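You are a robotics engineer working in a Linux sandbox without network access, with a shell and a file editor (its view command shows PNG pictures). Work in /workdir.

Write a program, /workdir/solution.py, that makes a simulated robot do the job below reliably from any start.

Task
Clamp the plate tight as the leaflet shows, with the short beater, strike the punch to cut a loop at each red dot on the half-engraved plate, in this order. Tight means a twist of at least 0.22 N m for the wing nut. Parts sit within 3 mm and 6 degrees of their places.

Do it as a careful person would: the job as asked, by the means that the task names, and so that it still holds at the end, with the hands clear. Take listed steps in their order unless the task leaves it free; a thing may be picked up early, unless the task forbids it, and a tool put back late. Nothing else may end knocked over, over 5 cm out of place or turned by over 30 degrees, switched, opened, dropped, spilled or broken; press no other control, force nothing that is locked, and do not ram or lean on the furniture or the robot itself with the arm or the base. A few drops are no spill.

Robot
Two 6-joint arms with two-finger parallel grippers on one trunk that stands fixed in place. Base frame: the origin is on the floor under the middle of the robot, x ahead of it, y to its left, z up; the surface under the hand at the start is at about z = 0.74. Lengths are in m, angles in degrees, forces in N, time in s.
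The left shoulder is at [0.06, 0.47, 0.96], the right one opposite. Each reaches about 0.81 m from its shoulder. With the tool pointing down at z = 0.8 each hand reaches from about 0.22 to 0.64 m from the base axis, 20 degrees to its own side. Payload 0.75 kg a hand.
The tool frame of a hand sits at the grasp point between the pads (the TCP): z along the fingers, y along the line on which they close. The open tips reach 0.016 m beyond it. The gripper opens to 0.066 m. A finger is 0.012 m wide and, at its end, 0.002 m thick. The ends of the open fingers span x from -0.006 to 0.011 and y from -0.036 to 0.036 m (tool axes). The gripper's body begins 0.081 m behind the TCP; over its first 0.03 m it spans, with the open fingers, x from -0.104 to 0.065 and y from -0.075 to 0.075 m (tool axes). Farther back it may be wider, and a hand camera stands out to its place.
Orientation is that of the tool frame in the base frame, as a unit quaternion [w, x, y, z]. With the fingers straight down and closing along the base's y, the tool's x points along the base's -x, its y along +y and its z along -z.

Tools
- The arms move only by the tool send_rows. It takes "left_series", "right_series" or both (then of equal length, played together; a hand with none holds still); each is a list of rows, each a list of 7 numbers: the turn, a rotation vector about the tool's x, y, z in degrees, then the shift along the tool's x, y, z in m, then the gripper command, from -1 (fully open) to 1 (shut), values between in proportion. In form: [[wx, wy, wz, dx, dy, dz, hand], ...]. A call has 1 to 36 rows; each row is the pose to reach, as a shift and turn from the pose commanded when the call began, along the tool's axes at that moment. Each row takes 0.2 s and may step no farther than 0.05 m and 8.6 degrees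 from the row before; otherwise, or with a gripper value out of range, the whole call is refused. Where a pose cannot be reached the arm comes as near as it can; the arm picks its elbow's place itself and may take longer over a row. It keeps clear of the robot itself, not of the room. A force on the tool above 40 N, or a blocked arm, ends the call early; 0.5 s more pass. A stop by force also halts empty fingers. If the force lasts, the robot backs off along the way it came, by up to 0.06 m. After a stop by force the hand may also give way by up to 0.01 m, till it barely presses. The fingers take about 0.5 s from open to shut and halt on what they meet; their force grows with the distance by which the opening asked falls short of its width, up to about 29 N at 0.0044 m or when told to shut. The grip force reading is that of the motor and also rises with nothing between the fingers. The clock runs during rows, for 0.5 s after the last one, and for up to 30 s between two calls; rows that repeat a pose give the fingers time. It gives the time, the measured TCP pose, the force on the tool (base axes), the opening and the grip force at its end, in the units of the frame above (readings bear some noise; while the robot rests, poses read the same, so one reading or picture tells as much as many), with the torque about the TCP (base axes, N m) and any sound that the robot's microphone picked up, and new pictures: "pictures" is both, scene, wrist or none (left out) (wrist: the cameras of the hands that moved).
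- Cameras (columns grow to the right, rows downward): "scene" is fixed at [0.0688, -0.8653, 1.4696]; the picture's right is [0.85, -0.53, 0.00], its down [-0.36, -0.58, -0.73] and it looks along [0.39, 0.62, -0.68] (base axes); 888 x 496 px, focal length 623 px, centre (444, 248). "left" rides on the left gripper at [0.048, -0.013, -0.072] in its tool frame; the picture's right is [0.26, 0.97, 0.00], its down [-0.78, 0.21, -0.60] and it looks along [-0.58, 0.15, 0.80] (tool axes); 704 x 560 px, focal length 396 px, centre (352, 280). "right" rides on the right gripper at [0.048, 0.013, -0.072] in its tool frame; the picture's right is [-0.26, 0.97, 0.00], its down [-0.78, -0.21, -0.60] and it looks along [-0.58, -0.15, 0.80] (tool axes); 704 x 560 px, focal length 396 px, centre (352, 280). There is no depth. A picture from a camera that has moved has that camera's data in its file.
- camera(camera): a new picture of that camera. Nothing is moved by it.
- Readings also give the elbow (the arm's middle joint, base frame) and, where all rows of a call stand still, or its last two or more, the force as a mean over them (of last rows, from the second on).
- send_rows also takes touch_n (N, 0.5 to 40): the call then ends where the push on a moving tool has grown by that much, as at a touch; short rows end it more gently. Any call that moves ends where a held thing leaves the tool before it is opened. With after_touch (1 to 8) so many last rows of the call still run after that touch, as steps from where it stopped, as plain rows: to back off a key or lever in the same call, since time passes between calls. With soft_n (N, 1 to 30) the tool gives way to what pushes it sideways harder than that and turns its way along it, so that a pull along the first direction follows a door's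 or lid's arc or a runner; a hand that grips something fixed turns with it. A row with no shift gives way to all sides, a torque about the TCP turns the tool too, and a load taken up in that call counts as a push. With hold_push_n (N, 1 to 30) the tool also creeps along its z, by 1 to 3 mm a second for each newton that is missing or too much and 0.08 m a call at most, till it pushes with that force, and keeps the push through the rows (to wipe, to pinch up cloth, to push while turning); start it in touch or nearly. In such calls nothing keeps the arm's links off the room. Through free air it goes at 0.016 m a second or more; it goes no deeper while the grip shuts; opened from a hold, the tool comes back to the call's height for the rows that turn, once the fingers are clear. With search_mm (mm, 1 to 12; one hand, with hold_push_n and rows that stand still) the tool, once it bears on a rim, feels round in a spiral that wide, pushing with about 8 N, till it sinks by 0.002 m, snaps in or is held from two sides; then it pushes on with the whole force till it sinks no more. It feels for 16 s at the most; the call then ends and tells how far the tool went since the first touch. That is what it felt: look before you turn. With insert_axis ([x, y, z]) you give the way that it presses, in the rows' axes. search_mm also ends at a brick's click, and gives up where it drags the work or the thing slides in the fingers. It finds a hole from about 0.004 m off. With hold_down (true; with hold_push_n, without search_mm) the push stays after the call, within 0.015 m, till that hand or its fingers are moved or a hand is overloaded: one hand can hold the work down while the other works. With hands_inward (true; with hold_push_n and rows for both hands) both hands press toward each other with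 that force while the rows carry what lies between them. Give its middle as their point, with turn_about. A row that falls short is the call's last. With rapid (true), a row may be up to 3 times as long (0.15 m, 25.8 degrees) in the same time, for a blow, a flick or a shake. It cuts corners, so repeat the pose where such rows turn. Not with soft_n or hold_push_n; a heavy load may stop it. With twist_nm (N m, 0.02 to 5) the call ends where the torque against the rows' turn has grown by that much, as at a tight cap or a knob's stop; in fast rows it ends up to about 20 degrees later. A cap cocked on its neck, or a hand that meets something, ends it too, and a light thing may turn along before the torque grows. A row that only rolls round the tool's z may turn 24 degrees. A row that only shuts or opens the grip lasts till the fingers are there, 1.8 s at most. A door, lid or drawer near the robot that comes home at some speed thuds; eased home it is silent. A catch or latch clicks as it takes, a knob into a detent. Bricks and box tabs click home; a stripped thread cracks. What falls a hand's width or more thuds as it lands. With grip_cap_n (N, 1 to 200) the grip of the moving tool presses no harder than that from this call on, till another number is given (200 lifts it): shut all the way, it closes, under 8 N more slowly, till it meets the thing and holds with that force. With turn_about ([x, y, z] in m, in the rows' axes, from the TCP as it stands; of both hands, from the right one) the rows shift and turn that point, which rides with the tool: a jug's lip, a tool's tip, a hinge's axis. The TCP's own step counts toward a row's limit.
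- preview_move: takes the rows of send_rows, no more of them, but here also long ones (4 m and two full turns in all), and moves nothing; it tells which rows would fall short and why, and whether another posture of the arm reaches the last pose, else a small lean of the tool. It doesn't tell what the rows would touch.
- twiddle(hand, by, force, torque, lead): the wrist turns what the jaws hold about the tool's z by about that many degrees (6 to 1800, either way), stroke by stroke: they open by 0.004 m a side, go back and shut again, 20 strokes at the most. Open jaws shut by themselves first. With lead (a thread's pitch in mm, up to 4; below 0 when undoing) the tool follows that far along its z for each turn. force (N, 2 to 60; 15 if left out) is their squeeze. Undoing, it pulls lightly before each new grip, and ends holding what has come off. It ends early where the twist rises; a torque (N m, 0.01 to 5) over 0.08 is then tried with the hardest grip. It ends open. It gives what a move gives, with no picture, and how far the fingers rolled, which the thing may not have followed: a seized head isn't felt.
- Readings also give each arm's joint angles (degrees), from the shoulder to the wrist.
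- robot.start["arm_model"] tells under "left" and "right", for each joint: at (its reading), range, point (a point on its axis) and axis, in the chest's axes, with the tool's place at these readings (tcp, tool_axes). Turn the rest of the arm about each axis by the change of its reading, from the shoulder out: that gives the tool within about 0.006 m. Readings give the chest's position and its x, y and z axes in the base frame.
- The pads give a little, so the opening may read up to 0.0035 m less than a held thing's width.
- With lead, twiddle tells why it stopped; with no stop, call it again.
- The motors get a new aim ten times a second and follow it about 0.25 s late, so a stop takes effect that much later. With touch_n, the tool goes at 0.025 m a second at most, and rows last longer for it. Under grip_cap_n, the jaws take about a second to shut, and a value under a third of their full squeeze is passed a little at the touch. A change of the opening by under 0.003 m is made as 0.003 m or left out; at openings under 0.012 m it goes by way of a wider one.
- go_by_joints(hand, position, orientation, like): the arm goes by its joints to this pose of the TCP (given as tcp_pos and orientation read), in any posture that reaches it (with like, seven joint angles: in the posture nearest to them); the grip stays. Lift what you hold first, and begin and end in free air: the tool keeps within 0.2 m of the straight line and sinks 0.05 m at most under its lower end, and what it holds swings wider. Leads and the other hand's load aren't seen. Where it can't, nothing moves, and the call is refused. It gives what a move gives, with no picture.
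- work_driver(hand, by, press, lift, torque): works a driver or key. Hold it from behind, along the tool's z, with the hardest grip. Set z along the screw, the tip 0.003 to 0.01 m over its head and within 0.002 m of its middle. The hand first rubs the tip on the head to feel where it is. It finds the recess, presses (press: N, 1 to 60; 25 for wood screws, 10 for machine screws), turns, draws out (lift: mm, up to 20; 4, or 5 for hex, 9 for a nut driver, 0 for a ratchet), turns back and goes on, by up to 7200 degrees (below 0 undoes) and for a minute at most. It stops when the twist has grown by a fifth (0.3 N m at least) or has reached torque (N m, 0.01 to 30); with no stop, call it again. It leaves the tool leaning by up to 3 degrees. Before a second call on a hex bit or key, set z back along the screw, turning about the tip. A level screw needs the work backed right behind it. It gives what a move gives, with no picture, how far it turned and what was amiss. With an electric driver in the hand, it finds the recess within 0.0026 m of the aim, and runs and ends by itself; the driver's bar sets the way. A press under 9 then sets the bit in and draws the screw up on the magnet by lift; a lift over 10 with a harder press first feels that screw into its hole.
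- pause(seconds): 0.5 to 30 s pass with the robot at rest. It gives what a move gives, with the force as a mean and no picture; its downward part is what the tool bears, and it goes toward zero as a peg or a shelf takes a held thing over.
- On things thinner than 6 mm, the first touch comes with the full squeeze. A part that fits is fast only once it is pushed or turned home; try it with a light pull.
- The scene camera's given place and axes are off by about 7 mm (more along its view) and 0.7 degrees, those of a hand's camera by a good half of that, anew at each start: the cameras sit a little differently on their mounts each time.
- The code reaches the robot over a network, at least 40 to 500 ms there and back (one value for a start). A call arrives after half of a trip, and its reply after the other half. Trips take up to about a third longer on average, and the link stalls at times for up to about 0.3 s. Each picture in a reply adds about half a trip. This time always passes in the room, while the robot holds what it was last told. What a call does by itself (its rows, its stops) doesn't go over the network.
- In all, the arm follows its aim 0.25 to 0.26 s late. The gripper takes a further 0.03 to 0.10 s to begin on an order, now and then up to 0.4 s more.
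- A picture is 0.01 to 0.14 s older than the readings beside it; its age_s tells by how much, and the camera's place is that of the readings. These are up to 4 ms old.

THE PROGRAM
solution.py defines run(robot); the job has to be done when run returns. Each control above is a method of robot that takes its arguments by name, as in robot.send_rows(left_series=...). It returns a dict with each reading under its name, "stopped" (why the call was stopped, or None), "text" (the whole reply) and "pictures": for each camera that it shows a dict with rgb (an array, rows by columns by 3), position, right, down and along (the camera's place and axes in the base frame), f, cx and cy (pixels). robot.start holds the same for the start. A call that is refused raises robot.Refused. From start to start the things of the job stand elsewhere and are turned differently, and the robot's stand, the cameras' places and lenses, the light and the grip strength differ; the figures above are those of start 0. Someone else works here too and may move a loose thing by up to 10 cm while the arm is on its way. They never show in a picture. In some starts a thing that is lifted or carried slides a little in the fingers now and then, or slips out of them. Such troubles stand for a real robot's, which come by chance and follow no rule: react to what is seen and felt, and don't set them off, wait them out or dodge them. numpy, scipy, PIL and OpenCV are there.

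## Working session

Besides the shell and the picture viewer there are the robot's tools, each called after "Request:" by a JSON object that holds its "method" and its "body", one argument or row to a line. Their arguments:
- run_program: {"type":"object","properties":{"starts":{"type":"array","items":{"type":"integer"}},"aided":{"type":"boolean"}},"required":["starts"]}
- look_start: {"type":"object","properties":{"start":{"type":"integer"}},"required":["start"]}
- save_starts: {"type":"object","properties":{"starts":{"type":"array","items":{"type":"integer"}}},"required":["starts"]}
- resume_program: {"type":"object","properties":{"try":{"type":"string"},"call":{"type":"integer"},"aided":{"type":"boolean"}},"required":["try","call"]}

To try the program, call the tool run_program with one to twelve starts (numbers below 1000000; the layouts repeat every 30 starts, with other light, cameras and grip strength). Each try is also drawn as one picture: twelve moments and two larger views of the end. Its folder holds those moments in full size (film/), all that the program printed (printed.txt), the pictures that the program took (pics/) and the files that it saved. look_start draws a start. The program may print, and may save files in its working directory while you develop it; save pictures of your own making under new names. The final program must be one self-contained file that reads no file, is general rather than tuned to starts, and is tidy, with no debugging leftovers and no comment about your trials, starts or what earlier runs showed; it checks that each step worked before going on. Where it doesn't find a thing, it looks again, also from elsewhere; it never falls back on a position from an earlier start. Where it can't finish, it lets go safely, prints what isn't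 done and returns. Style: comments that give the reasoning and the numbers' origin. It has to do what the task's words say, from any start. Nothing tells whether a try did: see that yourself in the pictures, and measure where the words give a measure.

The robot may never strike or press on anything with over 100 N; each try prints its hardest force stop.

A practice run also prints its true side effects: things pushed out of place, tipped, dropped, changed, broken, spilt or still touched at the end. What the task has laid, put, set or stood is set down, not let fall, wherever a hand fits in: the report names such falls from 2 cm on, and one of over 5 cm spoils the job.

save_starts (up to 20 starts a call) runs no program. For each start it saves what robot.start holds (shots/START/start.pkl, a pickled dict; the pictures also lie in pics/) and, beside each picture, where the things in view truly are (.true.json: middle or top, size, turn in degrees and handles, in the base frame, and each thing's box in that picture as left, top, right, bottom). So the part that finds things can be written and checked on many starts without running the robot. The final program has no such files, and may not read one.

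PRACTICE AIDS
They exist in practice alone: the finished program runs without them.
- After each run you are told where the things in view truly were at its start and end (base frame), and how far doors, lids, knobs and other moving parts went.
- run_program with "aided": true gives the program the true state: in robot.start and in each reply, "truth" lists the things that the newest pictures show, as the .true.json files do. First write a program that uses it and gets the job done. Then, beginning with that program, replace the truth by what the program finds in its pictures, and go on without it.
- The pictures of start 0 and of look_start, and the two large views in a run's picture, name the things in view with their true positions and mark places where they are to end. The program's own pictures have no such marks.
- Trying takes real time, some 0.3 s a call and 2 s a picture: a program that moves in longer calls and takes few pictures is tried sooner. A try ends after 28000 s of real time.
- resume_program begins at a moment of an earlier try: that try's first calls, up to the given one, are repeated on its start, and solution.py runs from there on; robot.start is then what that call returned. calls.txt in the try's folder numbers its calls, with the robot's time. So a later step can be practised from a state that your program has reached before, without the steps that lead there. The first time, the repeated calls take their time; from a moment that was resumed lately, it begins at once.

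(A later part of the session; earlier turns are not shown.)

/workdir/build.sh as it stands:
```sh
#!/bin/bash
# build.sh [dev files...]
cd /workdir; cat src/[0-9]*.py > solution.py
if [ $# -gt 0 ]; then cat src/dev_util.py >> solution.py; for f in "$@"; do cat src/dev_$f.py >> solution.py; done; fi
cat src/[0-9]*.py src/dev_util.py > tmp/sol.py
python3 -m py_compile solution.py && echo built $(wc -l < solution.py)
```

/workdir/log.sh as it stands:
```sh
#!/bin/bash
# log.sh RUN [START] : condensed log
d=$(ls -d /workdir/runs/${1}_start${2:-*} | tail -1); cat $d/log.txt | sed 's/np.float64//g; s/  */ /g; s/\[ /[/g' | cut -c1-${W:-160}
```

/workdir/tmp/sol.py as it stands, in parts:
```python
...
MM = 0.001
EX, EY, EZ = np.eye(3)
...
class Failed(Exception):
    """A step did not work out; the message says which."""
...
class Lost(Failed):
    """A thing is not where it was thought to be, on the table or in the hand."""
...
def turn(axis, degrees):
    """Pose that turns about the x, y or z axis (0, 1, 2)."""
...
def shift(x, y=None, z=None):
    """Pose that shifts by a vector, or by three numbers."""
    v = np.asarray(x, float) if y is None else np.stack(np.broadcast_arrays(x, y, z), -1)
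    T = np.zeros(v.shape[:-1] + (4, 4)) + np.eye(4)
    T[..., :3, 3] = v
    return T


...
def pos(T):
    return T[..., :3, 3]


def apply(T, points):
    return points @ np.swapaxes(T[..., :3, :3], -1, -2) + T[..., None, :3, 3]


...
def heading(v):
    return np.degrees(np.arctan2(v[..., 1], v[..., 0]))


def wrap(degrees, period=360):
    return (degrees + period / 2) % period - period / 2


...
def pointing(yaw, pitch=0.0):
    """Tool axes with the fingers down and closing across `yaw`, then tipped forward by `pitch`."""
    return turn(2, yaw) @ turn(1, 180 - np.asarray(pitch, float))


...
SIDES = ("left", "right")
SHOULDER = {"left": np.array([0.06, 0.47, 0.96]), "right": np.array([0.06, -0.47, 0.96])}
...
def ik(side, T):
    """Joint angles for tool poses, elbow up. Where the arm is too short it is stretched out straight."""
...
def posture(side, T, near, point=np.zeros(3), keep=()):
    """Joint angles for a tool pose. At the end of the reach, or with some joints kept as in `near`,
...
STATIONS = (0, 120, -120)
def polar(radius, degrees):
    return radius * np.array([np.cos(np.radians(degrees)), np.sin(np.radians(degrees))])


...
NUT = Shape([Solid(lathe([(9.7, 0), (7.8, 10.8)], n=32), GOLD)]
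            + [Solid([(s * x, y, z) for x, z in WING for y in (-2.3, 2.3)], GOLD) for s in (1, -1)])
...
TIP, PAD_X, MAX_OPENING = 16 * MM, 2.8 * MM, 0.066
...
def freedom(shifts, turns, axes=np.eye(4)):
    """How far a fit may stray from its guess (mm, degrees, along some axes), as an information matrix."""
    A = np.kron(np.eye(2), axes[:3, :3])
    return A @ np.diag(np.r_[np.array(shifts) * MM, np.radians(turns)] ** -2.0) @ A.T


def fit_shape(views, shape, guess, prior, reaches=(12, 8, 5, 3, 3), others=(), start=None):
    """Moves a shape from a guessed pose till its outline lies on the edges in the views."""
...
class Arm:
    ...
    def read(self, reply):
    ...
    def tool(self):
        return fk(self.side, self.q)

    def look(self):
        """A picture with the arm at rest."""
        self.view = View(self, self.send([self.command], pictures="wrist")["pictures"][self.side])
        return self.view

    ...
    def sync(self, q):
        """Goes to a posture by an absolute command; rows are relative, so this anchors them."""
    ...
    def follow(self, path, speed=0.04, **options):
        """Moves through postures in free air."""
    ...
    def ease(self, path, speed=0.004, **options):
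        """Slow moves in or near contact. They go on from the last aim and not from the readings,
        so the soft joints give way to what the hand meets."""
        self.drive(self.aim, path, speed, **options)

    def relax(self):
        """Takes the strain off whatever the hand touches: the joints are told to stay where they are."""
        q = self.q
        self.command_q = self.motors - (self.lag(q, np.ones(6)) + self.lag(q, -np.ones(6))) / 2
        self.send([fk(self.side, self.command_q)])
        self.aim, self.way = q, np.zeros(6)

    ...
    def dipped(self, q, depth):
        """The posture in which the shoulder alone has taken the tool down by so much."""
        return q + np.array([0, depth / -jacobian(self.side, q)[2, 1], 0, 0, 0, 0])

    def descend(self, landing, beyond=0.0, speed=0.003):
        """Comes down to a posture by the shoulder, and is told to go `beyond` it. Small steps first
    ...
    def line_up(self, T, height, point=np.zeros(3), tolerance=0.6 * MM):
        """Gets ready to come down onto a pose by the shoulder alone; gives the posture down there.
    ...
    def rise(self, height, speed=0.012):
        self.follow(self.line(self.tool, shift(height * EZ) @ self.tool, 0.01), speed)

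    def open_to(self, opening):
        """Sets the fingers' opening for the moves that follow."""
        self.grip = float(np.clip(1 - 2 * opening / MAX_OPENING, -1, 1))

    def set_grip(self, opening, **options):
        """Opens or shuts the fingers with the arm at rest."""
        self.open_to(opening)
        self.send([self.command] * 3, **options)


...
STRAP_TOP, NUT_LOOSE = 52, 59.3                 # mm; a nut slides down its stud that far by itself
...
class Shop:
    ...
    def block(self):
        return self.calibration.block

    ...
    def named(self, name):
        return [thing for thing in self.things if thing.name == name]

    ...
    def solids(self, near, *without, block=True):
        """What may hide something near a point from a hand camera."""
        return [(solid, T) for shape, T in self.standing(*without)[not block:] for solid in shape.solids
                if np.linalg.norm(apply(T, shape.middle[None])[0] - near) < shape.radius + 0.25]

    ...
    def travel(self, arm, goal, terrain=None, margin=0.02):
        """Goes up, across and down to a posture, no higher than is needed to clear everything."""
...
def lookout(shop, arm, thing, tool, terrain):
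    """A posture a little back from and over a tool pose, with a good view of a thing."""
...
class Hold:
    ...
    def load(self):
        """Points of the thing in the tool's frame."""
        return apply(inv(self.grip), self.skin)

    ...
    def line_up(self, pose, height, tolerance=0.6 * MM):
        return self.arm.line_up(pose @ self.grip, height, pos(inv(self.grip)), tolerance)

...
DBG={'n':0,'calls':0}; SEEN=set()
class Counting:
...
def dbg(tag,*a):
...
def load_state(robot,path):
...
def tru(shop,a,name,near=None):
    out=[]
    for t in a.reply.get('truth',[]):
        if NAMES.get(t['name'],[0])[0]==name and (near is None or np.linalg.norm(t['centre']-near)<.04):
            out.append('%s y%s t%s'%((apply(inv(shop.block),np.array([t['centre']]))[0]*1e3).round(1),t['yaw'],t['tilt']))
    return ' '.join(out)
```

```bash
cd /workdir; cat src/55_search.py; cat tmp/rv.py tmp/m.py
```

```text
# ----------------------------------------------------------------------------------------------
# Finding things. Views are laid onto one level chart; there a coloured thing shows as its
# footprint and a metal one as the circle of its top. Each likely spot is then put to the test
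# by fitting the thing's shape to the views.
# ----------------------------------------------------------------------------------------------

def worktop(block):
    """Corners of the table up to the leaflet's back; the block is screwed down on its middle line."""
    return pos(block)[:2] + np.array([[-0.22, -0.615], [0.38, 0.615]])


def resting(shape, T=np.eye(4)):
    """The turn T, with the shape's middle over the origin and its lowest point at height zero."""
    T = shift(-apply(T, shape.middle[None])[0]) @ T
    return shift(0, 0, -apply(T, shape.corners)[:, 2].min()) @ T


class Look:
    """How a sort of thing is recognised.

    `colour`: its redness and yellowness over the table's, and their spread (none for bare metal);
    `period`: the turn after which it looks the same; `rests`: the ways it lies on a level top.
    """

    def __init__(self, count, shape, colour, period, *rests):
        self.count, self.shape, self.colour, self.period = count, shape, colour, period
        self.rests = [resting(shape, T) for T in rests or [np.eye(4)]]


LOOKS = {
    "stand": Look(1, STAND, (0.15, 0.26, 0.06), 0),
    "ring": Look(1, RING, (0.41, 0.36, 0.08), 0),
    "plate": Look(1, PLATE, None, 360),
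    "beater": Look(1, BEATER, (0.26, 0.05, 0.09), 360),
    "strap": Look(3, STRAP, (-0.41, -0.43, 0.16), 180),
    "nut": Look(3, NUT, (0.18, 0.55, 0.16), 360, turn(0, 110), np.eye(4)),
    "anvil": Look(1, ANVIL, None, 0),
    "post": Look(3, POST, None, 0),
}


def correlate(values, kernel):
    return cv2.filter2D(values.astype(np.float32), -1, kernel.astype(np.float32), borderType=cv2.BORDER_CONSTANT)


def footprint(shape, T, cell):
    """A kernel that is positive under a shape and negative in a strip round it, each part summing to one."""
    n = int((shape.radius + 12 * MM) / cell)
    x, y = np.mgrid[-n:n + 1, -n:n + 1] * cell
    under = sum(solid.roof(T, x, y) for solid in shape.solids) > 0
    if shape.hollow and not shape.hollow[1]:
        under &= np.hypot(x, y) > shape.hollow[0] * MM
    away = cv2.distanceTransform((~under).astype(np.uint8), cv2.DIST_L2, 3) * cell
    strip = (away > 4 * MM) & (away < 12 * MM)
    return under / under.sum() - 0.7 * strip / strip.sum()


def mosaic(chart, views, others, measure):
    """The mean over the views of some measure of their features, with zero where none sees the chart."""
    total, weight = 0, 0.01
    for view in views:
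        F, seen = chart.lay(view, others)
        if seen.any():
            total, weight = total + measure(F - view.arm.table_colour) * seen, weight + seen
    return total / weight + np.zeros(chart.points.shape[:2])


def edge_directions(F):
    """Edges as complex numbers of twice their normal's angle, so that either contrast adds up."""
    F = cv2.GaussianBlur(F, (0, 0), 0.7) * [1, 2, 1.5]
    g = np.gradient(F, axis=0) + 1j * np.gradient(F, axis=1)
    return (g ** 2).sum(-1) / ((abs(g) ** 2).sum(-1) + 0.035 ** 2)


def likely_spots(views, look, rest, area, level, others):
    """Poses where a thing may lie in one way, the likeliest first."""
    height, margin = apply(rest, look.shape.corners)[:, 2].max(), np.array([[-0.02], [0.02]])
    if look.colour:
        chart = Chart(*area + margin, level + 0.7 * height, 2 * MM)
        like = mosaic(chart, views, others,
                      lambda F: np.exp(-0.5 * ((F[..., 1:] - look.colour[:2]) ** 2).sum(-1) / look.colour[2] ** 2))
        yaws = np.arange(0, look.period, 10) if look.period else [0]
        scores = np.array([correlate(like, footprint(look.shape, turn(2, yaw) @ rest, chart.cell)) for yaw in yaws])
    else:
        chart, yaws = Chart(*area + margin, level + height - 0.5 * MM, 1.25 * MM), [0]
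        edges = mosaic(chart, views, others, edge_directions)
        n = int(look.shape.radius / chart.cell) + 3
        x, y = np.mgrid[-n:n + 1, -n:n + 1] * chart.cell
        ring = np.exp(-0.5 * ((np.hypot(x, y) - look.shape.corners[:, 0].max()) / MM) ** 2)
        kernel = ring / ring.sum() * np.exp(2j * np.arctan2(y, x))
        scores = 1.5 * (correlate(edges.real, kernel.real) + correlate(edges.imag, kernel.imag))[None]
    score = scores.max(0) * ((chart.points[..., :2] > area[0]) & (chart.points[..., :2] < area[1])).all(-1)
    while score.max() > 0.12:
        at = np.unravel_index(np.argmax(score), score.shape)
        spot = chart.points[at]
        yield shift(spot[0], spot[1], level) @ turn(2, yaws[scores[:, at[0], at[1]].argmax()]) @ rest, score.max()
        score[np.linalg.norm(chart.points - spot, axis=-1) < min(look.shape.radius, 0.04)] = 0


def clearest(views, shape, T, others, count=3):
    """The few views that show most of a thing."""
    def worth(view):
        points = apply(T, shape.corners[::len(shape.corners) // 24 + 1])
        shown = (view.inside(view.project(points), 4) & ~view.hidden(points, others)).mean()
        return max(shown - 0.3, 0) / np.linalg.norm(pos(view.camera) - points.mean(0))
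    worths = np.array([worth(view) for view in views])
    return [views[k] for k in np.argsort(-worths)[:count] if worths[k] > 0]


def dots_heading(views, T):
    """The turn of a plate about its middle that brings its three dots onto the reddest spots."""
    turns = np.arange(0, 360, 2.0)
    points = apply(T @ turn(2, turns), DOTS).reshape(-1, 3)
    score = np.zeros(len(turns))
    for view in views:
        uv = view.project(points)
        red = cv2.dilate(features(view.image)[..., 1] - view.arm.table_colour[1], np.ones((7, 7)))
        score += (np.clip(sample(red, uv) - 0.35, -0.1, 0.3) * (view.inside(uv) & ~view.hidden(points))).reshape(-1, 3).sum(1)
    return turns[np.argmax(np.convolve(np.r_[score[-1], score, score[0]], np.ones(3), "valid"))], score.max()


def examine(views, name, guess, others):
    """The best fit of a thing near a guessed pose."""
    look = LOOKS[name]
    views = clearest(views, look.shape, guess, others)
    if not views:
        return Fit(guess, 0.0, 0, None)
    prior = freedom([8, 8, 1.5], [0.5, 0.5, 15 if look.period else 0.01])
    reach = 7 * MM * views[0].f / np.linalg.norm(pos(views[0].camera) - pos(guess))
    reaches = np.round(np.geomspace(reach, 3, 5))
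    middle = apply(guess, look.shape.middle[None])[0]
    if name == "plate":
        guess = fit_shape(views, look.shape, guess, prior, reaches, others).pose
        heading_, seen = dots_heading(views, guess)
        guess = guess @ turn(2, heading_)
        if seen < 0.3:
            return Fit(guess, 0.0, 0, None)
    elif name in ("nut", "beater"):
        # Their footprints say little about which way round they lie.
        starts = about(middle, turn(2, np.arange(0, 360, 30 if name == "nut" else 180))) @ guess
        guess = max((fit_shape(views[:2], look.shape, T, prior, reaches[::2], others) for T in starts),
                    key=lambda fit: fit.match).pose
    fit = fit_shape(views, look.shape, guess, prior, reaches, others)
    # Far from the block the views disagree by a millimetre or two, so each is judged on its own.
    near = freedom([1.5] * 3, [0.5, 0.5, 2])
    fit.match = np.mean([fit_shape([view], look.shape, fit.pose, near, (5, 3), others).match for view in views])
    return fit


def search(views, name, standing, count, area, level=TABLE):
    """Up to `count` things of one sort that are not among those known to be standing there."""
    look = LOOKS[name]
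    others = [(solid, T) for shape, T in standing for solid in shape.solids
              if apply(T, solid.corners)[:, 2].max() > level + 2 * MM]
    found = []
    for rest in look.rests:
        tried = 0
        for guess, score in likely_spots(views, look, rest, area, level, others):
            middle = apply(guess, look.shape.middle[None])[0]
            core = np.array([middle, [*middle[:2], level + 6 * MM]])
            if any(solid.depth(apply(inv(T), core)).min() < 4 * MM for solid, T in others):
                continue
            found.append(examine(views, name, guess, others))
            found[-1].score = score
            tried += 1
            if tried >= count + (8 if name == "post" else 2):
                break
    best = []
    for fit in sorted(found, key=lambda fit: -fit.match - 0.4 * fit.score):
        middle = pos(fit.pose @ shift(look.shape.middle))
        if fit.match > 0.3 and all(np.linalg.norm(middle - pos(f.pose @ shift(look.shape.middle))) > 0.016 for f in best):
            best.append(fit)
    return best[:count]


def table_colour(views, block):
    """The table's features as one camera shows them; most of what is round the block is table."""
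    chart = Chart(*worktop(block), TABLE, 0.01)
    beside = np.linalg.norm(chart.points - pos(block), axis=-1) > BLOCK.radius + 0.02
    return np.median(np.concatenate([F[seen & beside] for F, seen in map(chart.lay, views)]), 0)


def spot_leaflet(views, block):
    """The leaflet, which leans on a stand behind the block, by its white lower edge."""
    chart = Chart(pos(block)[:2] + (0.1, -0.42), pos(block)[:2] + (0.38, 0.42), TABLE + 4 * MM, 2 * MM)
    white = mosaic(chart, views, [(solid, block) for solid in BLOCK.solids],
                   lambda F: np.clip(F[..., 0] / 0.45, 0, 1) * (abs(F[..., 1] + 0.03) < 0.1) - 0.5)
    cells = np.stack(np.broadcast_arrays(*np.mgrid[-125:126, -125:126], 0), -1) * 2.0
    yaws, scores = np.arange(-24, 24.1, 1.5), []
    for yaw in yaws:
        x, y = np.moveaxis(cells @ turn(2, yaw)[:3, :3], -1, 0)[:2]
        kernel = (abs(x) < 20) * (abs(y) < 240) * np.where((x > 0) & (abs(y) < 210), 1, -1)
        scores.append(correlate(white, kernel / abs(kernel).sum()))
    k = np.argmax(np.max(scores, (1, 2)))
    return shift(*chart.peak(scores[k])[:2], TABLE) @ turn(2, yaws[k]) if scores[k].max() > 0.1 else None
from sol import *
import glob,json,sys,os
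def run_dir(r): 
    r=str(r); return glob.glob('/workdir/runs/%03d_start'%int(r.split(':')[0])+(r.split(':')[1] if ':' in r else '*'))[0]
def state(r,name): return load_state(None,run_dir(r)+'/state_%s.pkl'%name)
def pics(r): return sorted(f[:-5] for f in glob.glob(run_dir(r)+'/pics/*.json') if 'scene' not in f and 'true' not in f)
def pic_view(shop,f,opening=.066):
    j=json.load(open(f+'.json')); side=f.split('_')[-1]; a=shop.arms[side]
    C=shift(j['position']); C[:3,:3]=Rotation.from_matrix(np.array([j[k] for k in('right','down','along')]).T).as_matrix()
    a.motors=ik(side,C@inv(a.nominal_mount)); a.opening=opening; j['rgb']=cv2.imread(f+'.png')[:,:,::-1]
    return View(a,j)
import sys,cv2,glob,numpy as np
# m.py run cols scale names...
r=glob.glob('/workdir/runs/%03d_*'%int(sys.argv[1].split(':')[0])+(sys.argv[1].split(':')[1] if ':' in sys.argv[1] else ''))[0]; cols=int(sys.argv[2]); sc=float(sys.argv[3])
ims=[cv2.imread(r+'/d%03d.jpg'%int(n) if n.isdigit() else r+'/'+n) for n in sys.argv[4:]]
ims=[cv2.resize(i,None,fx=sc,fy=sc,interpolation=cv2.INTER_AREA) for i in ims]
h=max(i.shape[0] for i in ims); w=max(i.shape[1] for i in ims); M=np.zeros(((len(ims)+cols-1)//cols*h,cols*w,3),np.uint8)
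for k,i in enumerate(ims): M[k//cols*h:k//cols*h+i.shape[0],k%cols*w:k%cols*w+i.shape[1]]=i
cv2.imwrite('/workdir/tmp/a.png',M)
```

```bash
cd /workdir; cat > tmp/g3.py <<'E'
from sol import *
L=pickle.load(open('/workdir/tmp/layouts.pkl','rb'))
def pose(stud,out,share,slant,angle):
    a=np.radians((1-share)*angle); roll=np.degrees(np.arctan2(np.sin(a),np.cos(a)*np.cos(np.radians(slant))))
    return shift(*stud,.77+.052+.019)@pointing(out+share*angle,slant)@turn(2,-roll)@shift(0,0,-.005)
for k in range(30):
    B=L[k]['block']; row=[]
    for a in STATIONS:
        p=apply(B,np.array([[*polar(.108,a),0]]))[0]
        side=min(SIDES,key=lambda s:np.linalg.norm(p-SHOULDER[s])); out=heading(p-SHOULDER[side]); D=np.linalg.norm((p-SHOULDER[side])[:2])
        for span,share,slant in [(180,0,s) for s in range(0,13,2)]+[(90,sh,s) for sh in (1,.9,.8,.7,.6,.5) for s in range(20,58,2)]:
            q=ik(side,pose(p[:2],out,share,slant,np.array([0,span/2.])))
            if q[:,2].min()>34 and q[:,4].min()>19: break
        row.append('%s D%.3f %3d %.1f %2d q2 %.0f q3 %.0f-%.0f q5 %.0f'%(side[0],D,span,share,slant,q[:,1].max(),q[1,2],q[0,2],q[0,4]))
    print(k,' | '.join(row))
E
./build.sh; cd tmp; python3 g3.py
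```

```text
built 2468
0 r D0.644  90 1.0 24 q2 60 q3 36-54 q5 51 | l D0.552 180 0.0  0 q2 48 q3 57-57 q5 76 | r D0.460 180 0.0  0 q2 29 q3 90-90 q5 61
1 r D0.686  90 1.0 46 q2 64 q3 36-65 q5 19 | l D0.515 180 0.0  0 q2 39 q3 72-72 q5 69 | r D0.505 180 0.0  0 q2 37 q3 76-76 q5 67
2 r D0.655  90 1.0 28 q2 61 q3 34-55 q5 46 | l D0.557 180 0.0  0 q2 49 q3 54-54 q5 77 | r D0.470 180 0.0  0 q2 31 q3 87-87 q5 62
3 r D0.660  90 1.0 32 q2 61 q3 37-59 q5 40 | r D0.599 180 0.0  4 q2 58 q3 36-36 q5 82 | r D0.473 180 0.0  0 q2 31 q3 86-86 q5 62
4 r D0.622 180 0.0 10 q2 59 q3 36-36 q5 76 | r D0.571 180 0.0  0 q2 53 q3 46-46 q5 81 | r D0.436 180 0.0  0 q2 25 q3 97-97 q5 58
5 r D0.625 180 0.0 12 q2 57 q3 39-39 q5 72 | r D0.573 180 0.0  0 q2 53 q3 45-45 q5 81 | r D0.439 180 0.0  0 q2 26 q3 96-96 q5 58
6 r D0.685  90 1.0 44 q2 65 q3 34-64 q5 23 | l D0.587 180 0.0  0 q2 59 q3 34-34 q5 87 | r D0.500 180 0.0  0 q2 36 q3 77-77 q5 66
7 r D0.683  90 1.0 44 q2 64 q3 36-65 q5 22 | l D0.514 180 0.0  0 q2 39 q3 72-72 q5 69 | r D0.502 180 0.0  0 q2 37 q3 77-77 q5 67
8 l D0.701  90 0.8 44 q2 64 q3 36-56 q5 26 | l D0.516 180 0.0  0 q2 39 q3 72-72 q5 69 | r D0.569 180 0.0  0 q2 52 q3 48-48 q5 80
9 r D0.680  90 1.0 42 q2 64 q3 36-63 q5 25 | l D0.510 180 0.0  0 q2 38 q3 74-74 q5 68 | r D0.499 180 0.0  0 q2 36 q3 78-78 q5 66
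10 r D0.684  90 1.0 44 q2 64 q3 35-64 q5 22 | l D0.517 180 0.0  0 q2 40 q3 71-71 q5 69 | r D0.503 180 0.0  0 q2 37 q3 77-77 q5 67
11 r D0.678  90 1.0 40 q2 64 q3 34-62 q5 28 | l D0.585 180 0.0  0 q2 58 q3 36-36 q5 86 | r D0.493 180 0.0  0 q2 35 q3 80-80 q5 65
12 r D0.616 180 0.0  8 q2 59 q3 35-35 q5 78 | r D0.565 180 0.0  0 q2 51 q3 50-50 q5 79 | r D0.430 180 0.0  0 q2 24 q3 99-99 q5 57
13 l D0.660  90 1.0 32 q2 61 q3 36-59 q5 40 | l D0.477 180 0.0  0 q2 32 q3 85-85 q5 63 | r D0.544 180 0.0  0 q2 45 q3 60-60 q5 74
14 r D0.719  90 0.7 50 q2 65 q3 36-55 q5 19 | l D0.553 180 0.0  0 q2 48 q3 56-56 q5 76 | r D0.536 180 0.0  0 q2 44 q3 64-64 q5 72
15 l D0.704  90 0.8 46 q2 64 q3 36-58 q5 23 | l D0.519 180 0.0  0 q2 40 q3 71-71 q5 69 | r D0.570 180 0.0  0 q2 52 q3 47-47 q5 80
16 r D0.684  90 1.0 44 q2 64 q3 36-64 q5 22 | l D0.586 180 0.0  0 q2 58 q3 36-36 q5 86 | r D0.498 180 0.0  0 q2 36 q3 78-78 q5 66
17 r D0.612 180 0.0  8 q2 57 q3 38-38 q5 77 | r D0.563 180 0.0  0 q2 50 q3 51-51 q5 79 | r D0.427 180 0.0  0 q2 24 q3 99-99 q5 57
18 r D0.686  90 1.0 46 q2 64 q3 36-65 q5 19 | l D0.511 180 0.0  0 q2 38 q3 74-74 q5 68 | r D0.505 180 0.0  0 q2 37 q3 76-76 q5 67
19 r D0.688  90 1.0 46 q2 65 q3 35-65 q5 19 | l D0.591 180 0.0  2 q2 58 q3 37-37 q5 83 | r D0.502 180 0.0  0 q2 37 q3 77-77 q5 67
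20 r D0.622 180 0.0 10 q2 59 q3 36-36 q5 76 | r D0.570 180 0.0  0 q2 52 q3 47-47 q5 80 | r D0.436 180 0.0  0 q2 25 q3 97-97 q5 58
21 r D0.685  90 1.0 44 q2 65 q3 34-64 q5 22 | l D0.584 180 0.0  0 q2 58 q3 37-37 q5 85 | r D0.500 180 0.0  0 q2 36 q3 78-78 q5 66
22 l D0.661  90 1.0 32 q2 61 q3 36-58 q5 40 | l D0.479 180 0.0  0 q2 32 q3 84-84 q5 63 | r D0.534 180 0.0  0 q2 43 q3 65-65 q5 72
23 l D0.698  90 0.8 42 q2 64 q3 34-55 q5 29 | l D0.513 180 0.0  0 q2 39 q3 73-73 q5 68 | r D0.569 180 0.0  0 q2 52 q3 47-47 q5 80
24 l D0.704  90 0.8 46 q2 64 q3 36-58 q5 23 | l D0.519 180 0.0  0 q2 40 q3 71-71 q5 69 | r D0.569 180 0.0  0 q2 52 q3 48-48 q5 80
25 r D0.682  90 1.0 44 q2 63 q3 37-65 q5 22 | l D0.517 180 0.0  0 q2 40 q3 71-71 q5 69 | r D0.501 180 0.0  0 q2 36 q3 77-77 q5 66
26 l D0.702  90 0.8 44 q2 64 q3 35-56 q5 26 | l D0.517 180 0.0  0 q2 39 q3 72-72 q5 69 | r D0.573 180 0.0  0 q2 53 q3 46-46 q5 81
27 l D0.665  90 1.0 34 q2 61 q3 36-60 q5 37 | l D0.482 180 0.0  0 q2 33 q3 83-83 q5 64 | r D0.535 180 0.0  0 q2 43 q3 65-65 q5 72
28 r D0.683  90 1.0 44 q2 64 q3 36-65 q5 22 | l D0.517 180 0.0  0 q2 40 q3 71-71 q5 69 | r D0.502 180 0.0  0 q2 37 q3 77-77 q5 67
29 r D0.686  90 1.0 46 q2 64 q3 36-66 q5 19 | l D0.584 180 0.0  0 q2 58 q3 37-37 q5 85 | r D0.501 180 0.0  0 q2 36 q3 77-77 q5 66
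```

```bash
cd /workdir; cat > src/80_screw.py <<'E'


# ----------------------------------------------------------------------------------------------
# Turning the wing nuts. An upright hand takes a nut by the tips of its wings and rolls it half a
# turn at a time. Over the far stud the hand has to slant, and a slanted hand can swing only a
# quarter turn round the stud; so there it takes the nut by its tips and by one wing in turn.
# ----------------------------------------------------------------------------------------------

RUN_DOWN = 2130                                 # degrees from where a nut hangs to where it meets the strap
STIFFNESS = 0.014                               # N m for each degree beyond that, at the most
TIGHT = 0.6
CLEAR_OF_NUT, HOVER = 58 * MM, 14 * MM
ROLL = np.array([0, 0, 0, 0, 0, 1.0])


class Winding:
    """Works one nut. The hand's `angle` round the stud is zero when it points away from its shoulder."""

    def __init__(self, shop, nut):
        self.shop, self.nut, self.turned = shop, nut, 0.0
        self.stud, self.wings = pos(nut.pose)[:2], heading(nut.pose[:3, 0])
        side = min(SIDES, key=lambda side: np.linalg.norm(nut.middle - SHOULDER[side]))
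        self.arm, self.outward = shop.arms[side], heading(nut.middle - SHOULDER[side])
        self.by_wing = False
        # The least slant that keeps elbow and wrist well bent. `share` of a stroke is made by swinging
        # round the stud and the rest by rolling, which tips the fingers but needs no reach.
        for self.span, self.share, self.slant in itertools.chain(
                itertools.product([180], [0], range(0, 13, 2)),
                itertools.product([90], (1, 0.9, 0.8, 0.7, 0.6), range(20, 54, 2))):
            q = ik(side, self.pose(np.array([0, self.span / 2])))
            if q[:, 2].min() > 34 and q[:, 4].min() > 19:
                dbg("winding", side, self.span, self.share, self.slant)
                return
        raise Failed("no hand reaches a nut to turn it")

    @property
    def foot(self):
        return self.shop.block[2, 3] + np.interp(self.turned, [0, RUN_DOWN], [NUT_LOOSE, STRAP_TOP]) * MM

    @property
    def angle(self):
        return wrap(heading(self.arm.tool[:3, 1]) - 90 - self.outward)

    def pose(self, angle):
        """The tool's pose in the grip. A wing is taken in its middle, clear of hub and stud."""
        out, up, depth = np.array((13, 20, 11) if self.by_wing else (0, 19, 5 if self.share else 8)) * MM
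        rest = np.radians((1 - self.share) * angle)
        roll = np.degrees(np.arctan2(np.sin(rest), np.cos(rest) * np.cos(np.radians(self.slant))))
        return (shift(*self.stud, self.foot + up) @ shift(*-polar(out, self.outward + angle), 0)
                @ pointing(self.outward + self.share * angle, self.slant) @ turn(2, -roll) @ shift(0, 0, -depth))

    def arc(self, first, last, up=0.0):
        """Postures from one angle to another, both included."""
        angles = np.linspace(first, last, 2 + int(abs(first - last) * self.share / 7.6))
        return [posture(self.arm.side, shift(up * EZ) @ self.pose(angle), self.arm.q) for angle in angles]

    def miss(self, angle):
        """How far the pads are from where they should be."""
        return pos((self.arm.tool - self.pose(angle)) @ shift(0.01 * EZ))

    def glance(self, turns=(0, 25, -25)):
        """Sees where the nut is for this arm and how its wings stand; tells whether it is seen."""
        nut, view = self.nut, self.arm.look()
        guess = shift(*self.stud, self.foot) @ turn(2, self.wings)
        fit = max((fit_shape([view], NUT, guess @ turn(2, a), freedom([2.5] * 3, [1, 1, 15]), (22, 14, 8, 5, 3, 3),
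                             self.shop.solids(nut.middle, nut)) for a in turns), key=lambda fit: fit.match)
        change = wrap(heading(fit.pose[:3, 0]) - self.wings, 180)
        dbg("glance", nut, view, fit, (pos(fit.pose) - pos(guess)) * 1e3, "change %.0f" % change, tru(self.shop, self.arm, 'nut', nut.middle), tru(self.shop, self.arm, 'strap', nut.middle))
        if fit.match < 0.45:
            return False
        self.stud, self.wings = pos(fit.pose)[:2], self.wings + change
        self.turned = self.turned and max(self.turned - change, 0)
        self.height = fit.pose[2, 3] - self.shop.block[2, 3] - STRAP_TOP * MM
        nut.pose = shift(*pos(nut.pose)[:2], self.foot) @ turn(2, self.wings)
        return True

    def sight(self):
        """Comes to the nut from anywhere."""
        shop, arm, terrain = self.shop, self.arm, self.shop.terrain()
        arm.open_to(MAX_OPENING)
        for angle in (20, -20, 0):
            shop.travel(arm, lookout(shop, arm, self.nut, self.pose(angle), terrain), terrain)
            if self.glance(range(0, 180, 30)):
                return
        raise Lost("a nut is not seen on its stud")

    def choose(self):
        """Picks the grip that suits the wings; gives the angle at which the stroke begins."""
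        wings = self.wings - self.outward
        if not self.share:
            return wrap(wings - 110, 180) + 20
        start = wrap(wings - 8, 90) + 8
        self.by_wing = abs(wrap(wings - start, 180)) < 1
        return min(start, 50)

    def state(self, angle):
        a = self.arm; M = np.array(a.reply[a.side + '_ft_torque'])
        tang = a.force[:2] @ polar(1, self.outward + angle + 90)
        return '%s %.0f lag %.1f w %.1f Mz %.2f M6 %.2f M %s Ft %.1f F %s miss %s dq %s' % ('WING' if self.by_wing else 'tips', angle, self.angle - angle, a.opening * 1e3, M[2], a.twist, M[:2], tang, a.force, (self.miss(angle) * 1e3).round(1), a.q - a.aim)

    def take(self):
        """Swings back and takes the nut; gives the angle there, or None if that went amiss."""
        arm, start = self.arm, self.choose()
        arm.open_to(CLEAR_OF_NUT)
        if self.share or self.miss(self.angle)[2] > 0.01:
            # Coming down to the hover leaves the shoulder's friction taken up for the last bit.
            over = self.arc(self.angle, start, HOVER + 8 * MM)
            arm.follow(over + [arm.dipped(self.arc(start, start)[0], -HOVER)], 0.03)
        else:
            arm.ease([arm.aim + ROLL * (self.angle - start)], 0.055)
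        dbg("hover", self.state(start))
        if not self.glance():
            raise Lost("a nut is not seen on its stud")
        start = self.choose()
        if abs(start - self.angle) > 30:
            return None
        miss = self.miss(start)
        if abs(miss).max() > 2.5 * MM:
            arm.descend(arm.line_up(self.pose(start), HOVER - 2 * MM, 0.01 * EZ, 1.5 * MM), speed=0.006)
        elif abs(start - self.angle) > 3:
            arm.ease([arm.aim + ROLL * (self.angle - start)], 0.055)
        if abs(self.miss(start)).max() > 4 * MM:
            dbg("MISS", self.state(start))
            return None
        arm.set_grip(0)
        dbg("grip", self.state(start))
        # The pads give, so a wing reads 2 to 5 mm and the tips 38 to 42.
        if not (1.5 * MM < arm.opening < 8 * MM if self.by_wing else 36 * MM < arm.opening < 44 * MM):
            dbg("WIDTH")
            arm.set_grip(CLEAR_OF_NUT)
            return None
        return start

    def stroke(self, limit):
        """Turns the nut as far as the hand goes, or till the twist reads TIGHT; tells whether it does."""
        arm, start = self.arm, self.take()
        if start is None:
            return False
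        angle, twist, log = start, 0.0, []
        while angle > -self.span / 2 and twist < limit:
            # Till it has caught the thread the nut is kept down, and watched more often.
            loose = self.turned < 200
            step = 15 if loose else np.clip((limit - twist) / STIFFNESS, 6, 31)
            if self.turned + start - angle > 2050: step = 8
            goal = max(angle - step, -self.span / 2)
            if self.share:
                arm.ease(self.arc(angle, goal, -3 * MM * loose)[1:], 0.02)
            else:
                arm.ease([arm.aim + ROLL * (angle - goal)], 0.055)
            angle, twist = goal, -arm.reply[arm.side + "_ft_torque"][2] * SIGN
            log.append((twist, self.miss(angle)[2] * 1e3))
            if self.turned + start - angle > 2050 or loose: dbg("  turn", self.state(angle))
            if loose and self.miss(angle)[2] > 5 * MM:
                break
        self.wings, self.turned = self.wings - start + self.angle, self.turned + start - self.angle
        if twist >= limit:
            arm.relax()
        with contextlib.suppress(Lost):
            arm.set_grip(CLEAR_OF_NUT)
        dbg("stroke", int(self.turned), np.array(log)[:, 0], np.array(log)[:, 1].round(0))
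        return twist >= limit

    def leave(self):
        self.arm.rise(0.03)


def tighten_clamp(shop, nuts):
    pass
E
grep -n "SIGN\b" src/*.py | head; W=200 ./log.sh 055 | grep -E "stroke|grip" | head -20
```

```text
src/10_kin.py:121:JOINT_SIGN = {"left": np.array([-1, 1, 1, -1, 1, -1.0]), "right": np.ones(6)}
src/40_arm.py:43:        q = np.delete(reply[s + "_joint angles"], 2) * JOINT_SIGN[s]
src/40_arm.py:69:        like = np.insert(q * JOINT_SIGN[self.side], 2, 0).tolist()
src/80_screw.py:150:            angle, twist = goal, -arm.reply[arm.side + "_ft_torque"][2] * SIGN
[592 1136s] grip d14 -30 lag 0.1 w 4.1 Mz 0.11 M6 -0.18 M [-0.29 0.02] F [-9.3 6.3 1.1] miss [-1.8 2.8 -2.1] dq [0.1 0.06 0.03 0.63 0.22 -1.21]
[594 1138s] stroke 14 [0.04] [-2.]
[602 1151s] grip d5 45 lag 0.4 w 40.6 Mz -0.01 M6 -0.11 M [-0.17 -0.05] F [-6.9 6.2 4.8] miss [0.7 0.3 2.6] dq [-0.08 -0.14 -0.11 0.58 -0.06 -0.52]
[607 1161s] stroke 105 [0.14 0.04 0.15 0.18] [2. 1. -0. -1.]
[614 1174s] grip d14 48 lag -0.3 w 1.9 Mz 0.11 M6 0.09 M [0.23 0.13] F [-7.5 7.3 4.6] miss [3.9 2.4 0.7] dq [0.26 0.14 -0.02 0.34 0.31 0.58]
[620 1185s] stroke 195 [0.12 0.01 0.14 0.15 0.16] [1. 1. 1. 0. 0.]
[629 1203s] grip d14 -35 lag -0.2 w 4.1 Mz 0.01 M6 -0.15 M [0. 0.22] F [-8.4 8.1 8.8] miss [-1. 1.6 -0.8] dq [0.18 0.35 0.01 -0.28 0.43 -0.21]
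[631 1205s] stroke 194 [0.15] [-1.]
[639 1218s] grip d5 48 lag 0.1 w 40.3 Mz 0.11 M6 -0.01 M [0.09 0.14] F [3.2 -4.8 7. ] miss [0.6 -0. 0. ] dq [-0.08 0.77 -1.52 0.51 1.36 0.26]
[645 1229s] stroke 285 [0.16 0.07 0.12 0.18 0.17] [-1. -1. -2. -3. -4.]
[653 1242s] grip d14 46 lag -0.6 w 4.1 Mz 0.03 M6 0.09 M [0.16 0.07] F [-2.8 1.5 4.9] miss [-0.6 1.6 0.3] dq [-0.06 0.16 0.32 0.2 0.5 0.49]
[658 1252s] stroke 375 [0.18 0.03 0.17 0.15] [0. 0. -0. -0.]
```

```bash
cd /workdir; sed -i 's/-arm.reply\[arm.side + "_ft_torque"\]\[2\] \* SIGN/arm.reply[arm.side + "_ft_torque"][2]/' src/80_screw.py
cat > src/dev_t.py <<'E'

def safe(w,limit):
    try: return w.stroke(limit)
    except (Lost,Stopped) as e:
        dbg('TROUBLE',e)
        with contextlib.suppress(Lost): w.arm.set_grip(CLEAR_OF_NUT)
        w.leave(); w.sight()
def run(robot):
    robot=Counting(robot)
    shop=load_state(robot,'/workdir/runs/044_start98/state_p11.pkl')
    for a in shop.arms.values(): a.read(robot.start)
    nuts=sorted(shop.named('nut'),key=lambda t:-t.pose[0,3])
    A,B,C=[Winding(shop,n) for n in nuts]
    for w in (B,C):
        w.sight()
        for k in range(20):
            if w.turned<1880: safe(w,TIGHT)
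        w.leave()
    A.sight()
    for k in range(3):
        t0=DBG['t']; q=A.arm.q+[0,0,.3*k,0,0,0]; A.arm.sync(q); dbg('sync',DBG['t']-t0,A.arm.q-q)
    for k in range(34):
        if safe(A,TIGHT): break
    for k in range(2): safe(A,.8)
    A.leave()
    B.span,B.share,B.slant=90,1,36
    B.sight()
    for k in range(8):
        if safe(B,TIGHT): break
    for k in range(2): safe(B,.8)
    B.leave()
    C.sight()
    for k in range(5):
        if safe(C,TIGHT): break
    for l in (.6,.9,1.2,1.6): safe(C,l)
    C.leave(); C.sight()
E
./build.sh t
```

```text
built 2633
```

Request:
{"method": "resume_program", "body": {
  "try": "runs/044_start98",
  "call": 582,
  "aided": true
}}

```text
start 98: the program ran to its end; ended at 2760 s after 1039 calls; force stops 1, the hardest at 42 N; side effects: none; picture: runs/057_start98/film.png
truly, at the start (base frame, m): round anvil middle [0.535, 0.466, 0.749], turned 71.0 degrees; leather ring middle [0.573, 0.285, 0.749], turned -89.0 degrees; half-engraved plate middle [0.365, 0.32, 0.754], turned 20.0 degrees; heel post middle [0.439, -0.238, 0.76], turned -141.0 degrees; clamp strap middle [0.512, -0.205, 0.746], turned 96.0 degrees; heel post middle [0.556, -0.138, 0.76], turned 20.0 degrees; clamp strap middle [0.651, -0.105, 0.746], turned 11.0 degrees; heel post middle [0.404, -0.302, 0.76], turned -26.0 degrees; clamp strap middle [0.596, -0.268, 0.746], turned -91.0 degrees; wing nut middle [0.334, -0.197, 0.747], turned 66.0 degrees; wing nut middle [0.343, -0.086, 0.747], turned -81.0 degrees; wing nut middle [0.659, -0.258, 0.747], turned -88.0 degrees; short beater middle [0.533, -0.459, 0.762], turned -138.0 degrees
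truly, at the end (base frame, m): leather ring middle [0.506, 0.039, 0.779], turned -115.0 degrees; half-engraved plate middle [0.505, 0.04, 0.796], turned -90.0 degrees; heel post middle [0.64, 0.04, 0.79], turned 136.0 degrees; clamp strap middle [0.452, 0.133, 0.816], turned -68.0 degrees; heel post middle [0.438, -0.077, 0.79], turned 30.0 degrees; clamp strap middle [0.612, 0.041, 0.816], turned 0.0 degrees; heel post middle [0.438, 0.157, 0.79], turned -62.0 degrees; clamp strap middle [0.451, -0.053, 0.816], turned -119.0 degrees; wing nut middle [0.613, 0.04, 0.835], turned 103.0 degrees; wing nut middle [0.451, 0.134, 0.835], turned -13.0 degrees; wing nut middle [0.451, -0.053, 0.835], turned 40.0 degrees; short beater middle [0.533, -0.459, 0.762], turned -138.0 degrees; leaflet middle [0.832, -0.054, 0.873], turned -93.0 degrees
```

```bash
cd /workdir; W=150 ./log.sh 057 | grep -vE "line_up|  turn|hover| turn " | awk '/winding|stroke|MISS|WIDTH|TROUB|sync|SOUND|TEXT/' | cut -c1-130 | head -120
```

```text
[582 1109s] winding left 90 0.9 48
[582 1109s] winding left 180 0 0
[582 1109s] winding right 180 0 0
[604 1146s] stroke 160 [0.11 0.06 0.06 0.11 0.08 0.03 0.07 0.05 0.05 0.04 0.09] [-2. -2. -2. -2. -2. -2. -2. -2. -2. -2. -2.]
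[624 1169s] stroke 340 [0.02 0.06 0.08 0.08 0.06 0. 0.08 0.05 0.09 0.05 0.06 0.09 0.07] [-1. -1. -1. -1. -1. -1. -1. -1. -1. -1. -
[634 1182s] stroke 520 [0.05 0.04 0.04 0.03 0.11 0.04] [-1. -1. -1. -2. -2. -2.]
[648 1201s] stroke 700 [0.02 0.05 0.01 0.03 0.06 0.05] [-3. -3. -3. -3. -3. -3.]
[662 1220s] stroke 881 [0.09 0.03 0.08 0.06 0.1 0.05] [-0. -0. -0. -0. -1. -1.]
[672 1234s] stroke 1061 [0.08 0.04 0.04 0.02 0.06 0.08] [-2. -2. -2. -2. -2. -2.]
[685 1251s] stroke 1241 [0.1 0.06 0.07 0.06 0.05 0.09] [-1. -1. -1. -2. -2. -2.]
[695 1264s] stroke 1421 [0.08 0.07 0.05 0.01 0.09 0.07] [-1. -2. -2. -2. -2. -2.]
[705 1278s] stroke 1600 [0.09 0.05 0.02 0.08 0.08 0.09] [-2. -2. -2. -2. -3. -3.]
[719 1297s] stroke 1781 [0.05 0.09 0.06 0.06 0.06 0.04] [2. 2. 2. 2. 2. 2.]
[729 1311s] stroke 1961 [0.03 0.1 0.04 0.05 0.08 0.03] [1. 1. 1. 1. 1. 1.]
[747 1344s] stroke 59 [0.06 0.09 0.08 0.07] [-2. -2. -2. -2.]
[768 1369s] stroke 239 [0.09 0.09 0.06 0.06 0.03 0.06 0.03 0.05 0.08 0.02 0.06 0.08 0.08] [-2. -2. -2. -2. -2. -2. -2. -2. -2. -2.
[782 1387s] stroke 419 [0.06 0.04 0.07 0.05 0.05 0.07] [2. 2. 2. 2. 2. 2.]
[796 1406s] stroke 599 [0.04 0.02 0.04 0.11 0.07 0.07] [-3. -3. -3. -3. -3. -4.]
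[811 1426s] stroke 778 [0.03 0.04 0.08 0.05 0.08 0.01] [-0. -0. -0. -0. -0. -1.]
[821 1440s] stroke 958 [0.07 0.02 0.05 0.15 0.04 0.07] [-2. -2. -2. -2. -3. -3.]
[836 1460s] stroke 1139 [0.06 0.03 0.05 0.07 0.02 0.03] [-2. -2. -3. -3. -3. -3.]
[850 1479s] stroke 1319 [0.06 0.07 0.02 0.07 0.03 0.04] [-2. -2. -2. -2. -2. -2.]
[864 1497s] stroke 1498 [0.03 0.09 0.09 0.07 0.06 0. ] [0. 0. 0. -0. -0. -0.]
[874 1511s] stroke 1678 [0.01 0.02 0.05 0.04 0.03 0.02] [-3. -3. -3. -3. -3. -3.]
[891 1534s] stroke 1858 [0.09 0.08 0.05 0.07 0.06 0.03] [2. 1. 1. 1. 1. 1.]
[901 1548s] stroke 2038 [0.03 0.07 0.05 0.05 0.05 0.07] [0. 0. 0. -0. -0. -0.]
[906 1563s] sync 1.3 [-0. 0.38 0.01 0.19 -0.1 -0.23]
[907 1564s] sync 0.9 [0.01 0.31 0.15 0.1 -0.01 -0.32]
[908 1565s] sync 0.8 [-0.01 0.4 -0.14 0.21 0.07 -0.1 ]
[918 1580s] stroke 14 [0.17 0.13] [-1. -1.]
[935 1610s] stroke 104 [0.19 0.1 0.05 0.11 0.12 0.15] [0. -0. 0. -0. 0. -0.]
[950 1636s] stroke 194 [0.19 0.16 0.03 0.03 0.13 0.17 0.16] [-4. -4. -4. -4. -4. -5. -5.]
[966 1663s] stroke 284 [0.16 0.14 0.02 0.14 0.15 0.17] [-2. -2. -2. -2. -1. -2.]
[977 1687s] stroke 374 [0.12 0.07 0.21] [-1. -1. -2.]
[985 1701s] MISS tips 45 lag 0.5 w 57.8 Mz 0.00 M6 0.06 M [0.08 0.01] Ft -0.8 F [0.5 -0.7 2.9] miss [-0.3 1.6 4.8] dq [0. -0.56 1.
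[991 1709s] MISS tips 44 lag -0.3 w 57.8 Mz 0.14 M6 -0.04 M [0.07 0.09] Ft -2.3 F [1.2 -2.2 2.6] miss [-0.8 -2. 6.4] dq [-0.14 0.2
[1003 1728s] stroke 464 [0.14 0.1 0.16] [-1. -0. -1.]
[1014 1752s] stroke 554 [0.06 0.13 0.2 ] [-0. -0. -1.]
[1025 1774s] stroke 645 [0.12 0.1 0.12] [-1. 0. -0.]
[1036 1797s] stroke 734 [0.11 0.08 0.22] [-2. -2. -2.]
[1042 1809s] MISS tips 44 lag -0.3 w 58.3 Mz -0.14 M6 0.03 M [-0.08 -0.15] Ft 16.5 F [-13.3 15.2 1.4] miss [-0.8 1.4 -4.5] dq [0.0
[1051 1824s] stroke 824 [0.09 0.12 0.19] [-2. -2. -1.]
[1063 1848s] stroke 914 [0.12 0.08 0.21] [-2. -2. -2.]
[1074 1870s] stroke 1004 [0.11 0.15 0.14] [2. 3. 2.]
[1083 1891s] stroke 1094 [0.15 0.13 0.13] [-5. -5. -5.]
[1093 1912s] stroke 1184 [0.09 0.16 0.13] [-0. 0. 0.]
[1104 1934s] stroke 1274 [0.17 0.15 0.13] [-0. -0. -1.]
[1115 1957s] stroke 1364 [0.1 0.13 0.16] [-3. -5. -5.]
[1128 1981s] stroke 1364 [0.16] [-0.]
[1141 2006s] stroke 1454 [0.1 0.12 0.15 0.2 ] [-3. -3. -3. -3.]
[1154 2030s] stroke 1544 [0.12 0.12 0.17] [1. 1. 0.]
[1167 2056s] stroke 1634 [0.19 0.1 0.22 0.22] [-4. -5. -5. -5.]
[1177 2077s] stroke 1724 [0.11 0.11 0.14] [1. 2. 1.]
[1189 2101s] stroke 1814 [0.1 0.08 0.17] [-4. -4. -4.]
[1200 2123s] stroke 1904 [0.13 0.18 0.16] [2. 3. 3.]
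[1210 2145s] stroke 1994 [0.12 0.02 0.11] [-3. -3. -3.]
[1226 2172s] stroke 2084 [0.15 0.11 0.16 0.17 0.17 0.16] [-2. -1. -1. -1. -1. -1.]
[1245 2202s] stroke 2174 [0.16 0.19 0.17 0.17 0.02 -0.02 0.04 0.06 0.07 0.18 0.18 0.26] [-1. -1. -2. -2. -1. -2. -2. -2. -2. -2. -
[1263 2230s] TEXT stopped in row 2 (left hand): the held thing left the tool; the commanded pose is now the measured one
[1263 2230s] TROUBLE stopped in row 2 (left hand): the held thing left the tool; the commanded pose is now the measured one
[1279 2256s] MISS WING -35 lag 0.1 w 58.1 Mz -0.08 M6 0.06 M [0.09 0.02] Ft 0.1 F [0. 0.2 3. ] miss [2.3 -1.2 4.9] dq [-0.02 -1.39
[1291 2270s] MISS WING -36 lag 0.1 w 58.1 Mz 0.02 M6 -0.03 M [-0.05 0. ] Ft 0.7 F [0.5 0.8 2.3] miss [3. -1.1 4.3] dq [0.01 -1.1 -
[1300 2280s] MISS WING -36 lag 0.2 w 58.1 Mz -0.12 M6 -0.02 M [0.01 0.15] Ft 0.3 F [0.1 0.7 2. ] miss [0.8 -0.5 4.2] dq [-0.06 -0.
[1315 2299s] stroke 2174 [0.22 0.21] [2. 2.]
[1339 2335s] stroke 2264 [0.3 0.32 0.35 0.39 0.42 0.18 -0.4 0.09 0.13 0.17 0.21 0.24] [2. 2. 2. 2. 2. 3. 3. 7. 9. 9. 9. 9.]
[1355 2363s] stroke 2006 [0.07 0.12] [-1. -2.]
[1369 2388s] stroke 2097 [0.13 0.08 0.1 0.1 0.17 0.15] [-0. -0. -0. -0. -0. -0.]
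[1389 2419s] stroke 2186 [0.14 0.13 0.07 0.04 -0.1 -0.06 0.15 0.12 0.12 0.1 0.22] [1. 1. 1. 2. 1. 1. 2. 2. 1. 1. 1.]
[1411 2452s] stroke 2275 [0.26 0.2 0.2 0.19 0. 0.09 0.22 0.31 0.36 0.37 0.59 0.46] [-1. -1. -1. -1. -1. -1. -1. -1. -1. -1. -1. -1
[1433 2490s] stroke 2368 [0.43 0.56 0.44 0.34 0.31 0.19 0.09 0.22 0.24 0.12 0.04 0.05] [-1. -1. -1. -0. 0. 1. 1. 1. 2. 3. 3. 4.]
[1435 2497s] TROUBLE a nut is not seen on its stud
[1460 2532s] stroke 2368 [0.55 0.38 0.36 0.26 0.13 0.22 0.25 0.21 0.13 0.12 0.1 ] [0. 0. 1. 2. 2. 2. 2. 3. 3. 3. 3.]
[1462 2539s] TROUBLE a nut is not seen on its stud
[1486 2573s] stroke 2368 [0.41 0.52 0.42 0.19 0.22 0.39 0.38 0.28 0.24 0.19] [1. 1. 2. 2. 3. 3. 3. 3. 4. 4.]
[1488 2579s] TROUBLE a nut is not seen on its stud
[1527 2635s] stroke 2219 [0.05 0.06 0.04 0.06 0.08 0.13 0.11 0.08 0.04 0.1 0.07 0.14 0.19 0.22 0.32 0.4 0.44 0.51 0.28 0.09] [-4. 
[1552 2665s] stroke 2296 [0.37 0.25 -0.33 0.14 0.24 0.25 0.36 0.36 0.42 0.51 0.53 0.6 ] [1. 0. -1. -2. -2. -2. -2. -2. -2. -2. -2.
[1554 2667s] TROUBLE a nut is not seen on its stud
[1570 2689s] TEXT stopped in row 2 (right hand): the held thing left the tool; the commanded pose is now the measured one
[1570 2689s] TROUBLE stopped in row 2 (right hand): the held thing left the tool; the commanded pose is now the measured one
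[1588 2717s] stroke 2397 [0.5 0.53 -0.03 0.19] [0. 0. 0. 0.]
[1614 2745s] TEXT stops so far: 1, the hardest at 42 N
[1614 2745s] TEXT stopped in row 2 (right hand): the force on the tool passed its limit at 42 N (the readings are from after the s
[1614 2745s] TROUBLE stopped in row 2 (right hand): the force on the tool passed its limit at 42 N (the readings are from after th
```

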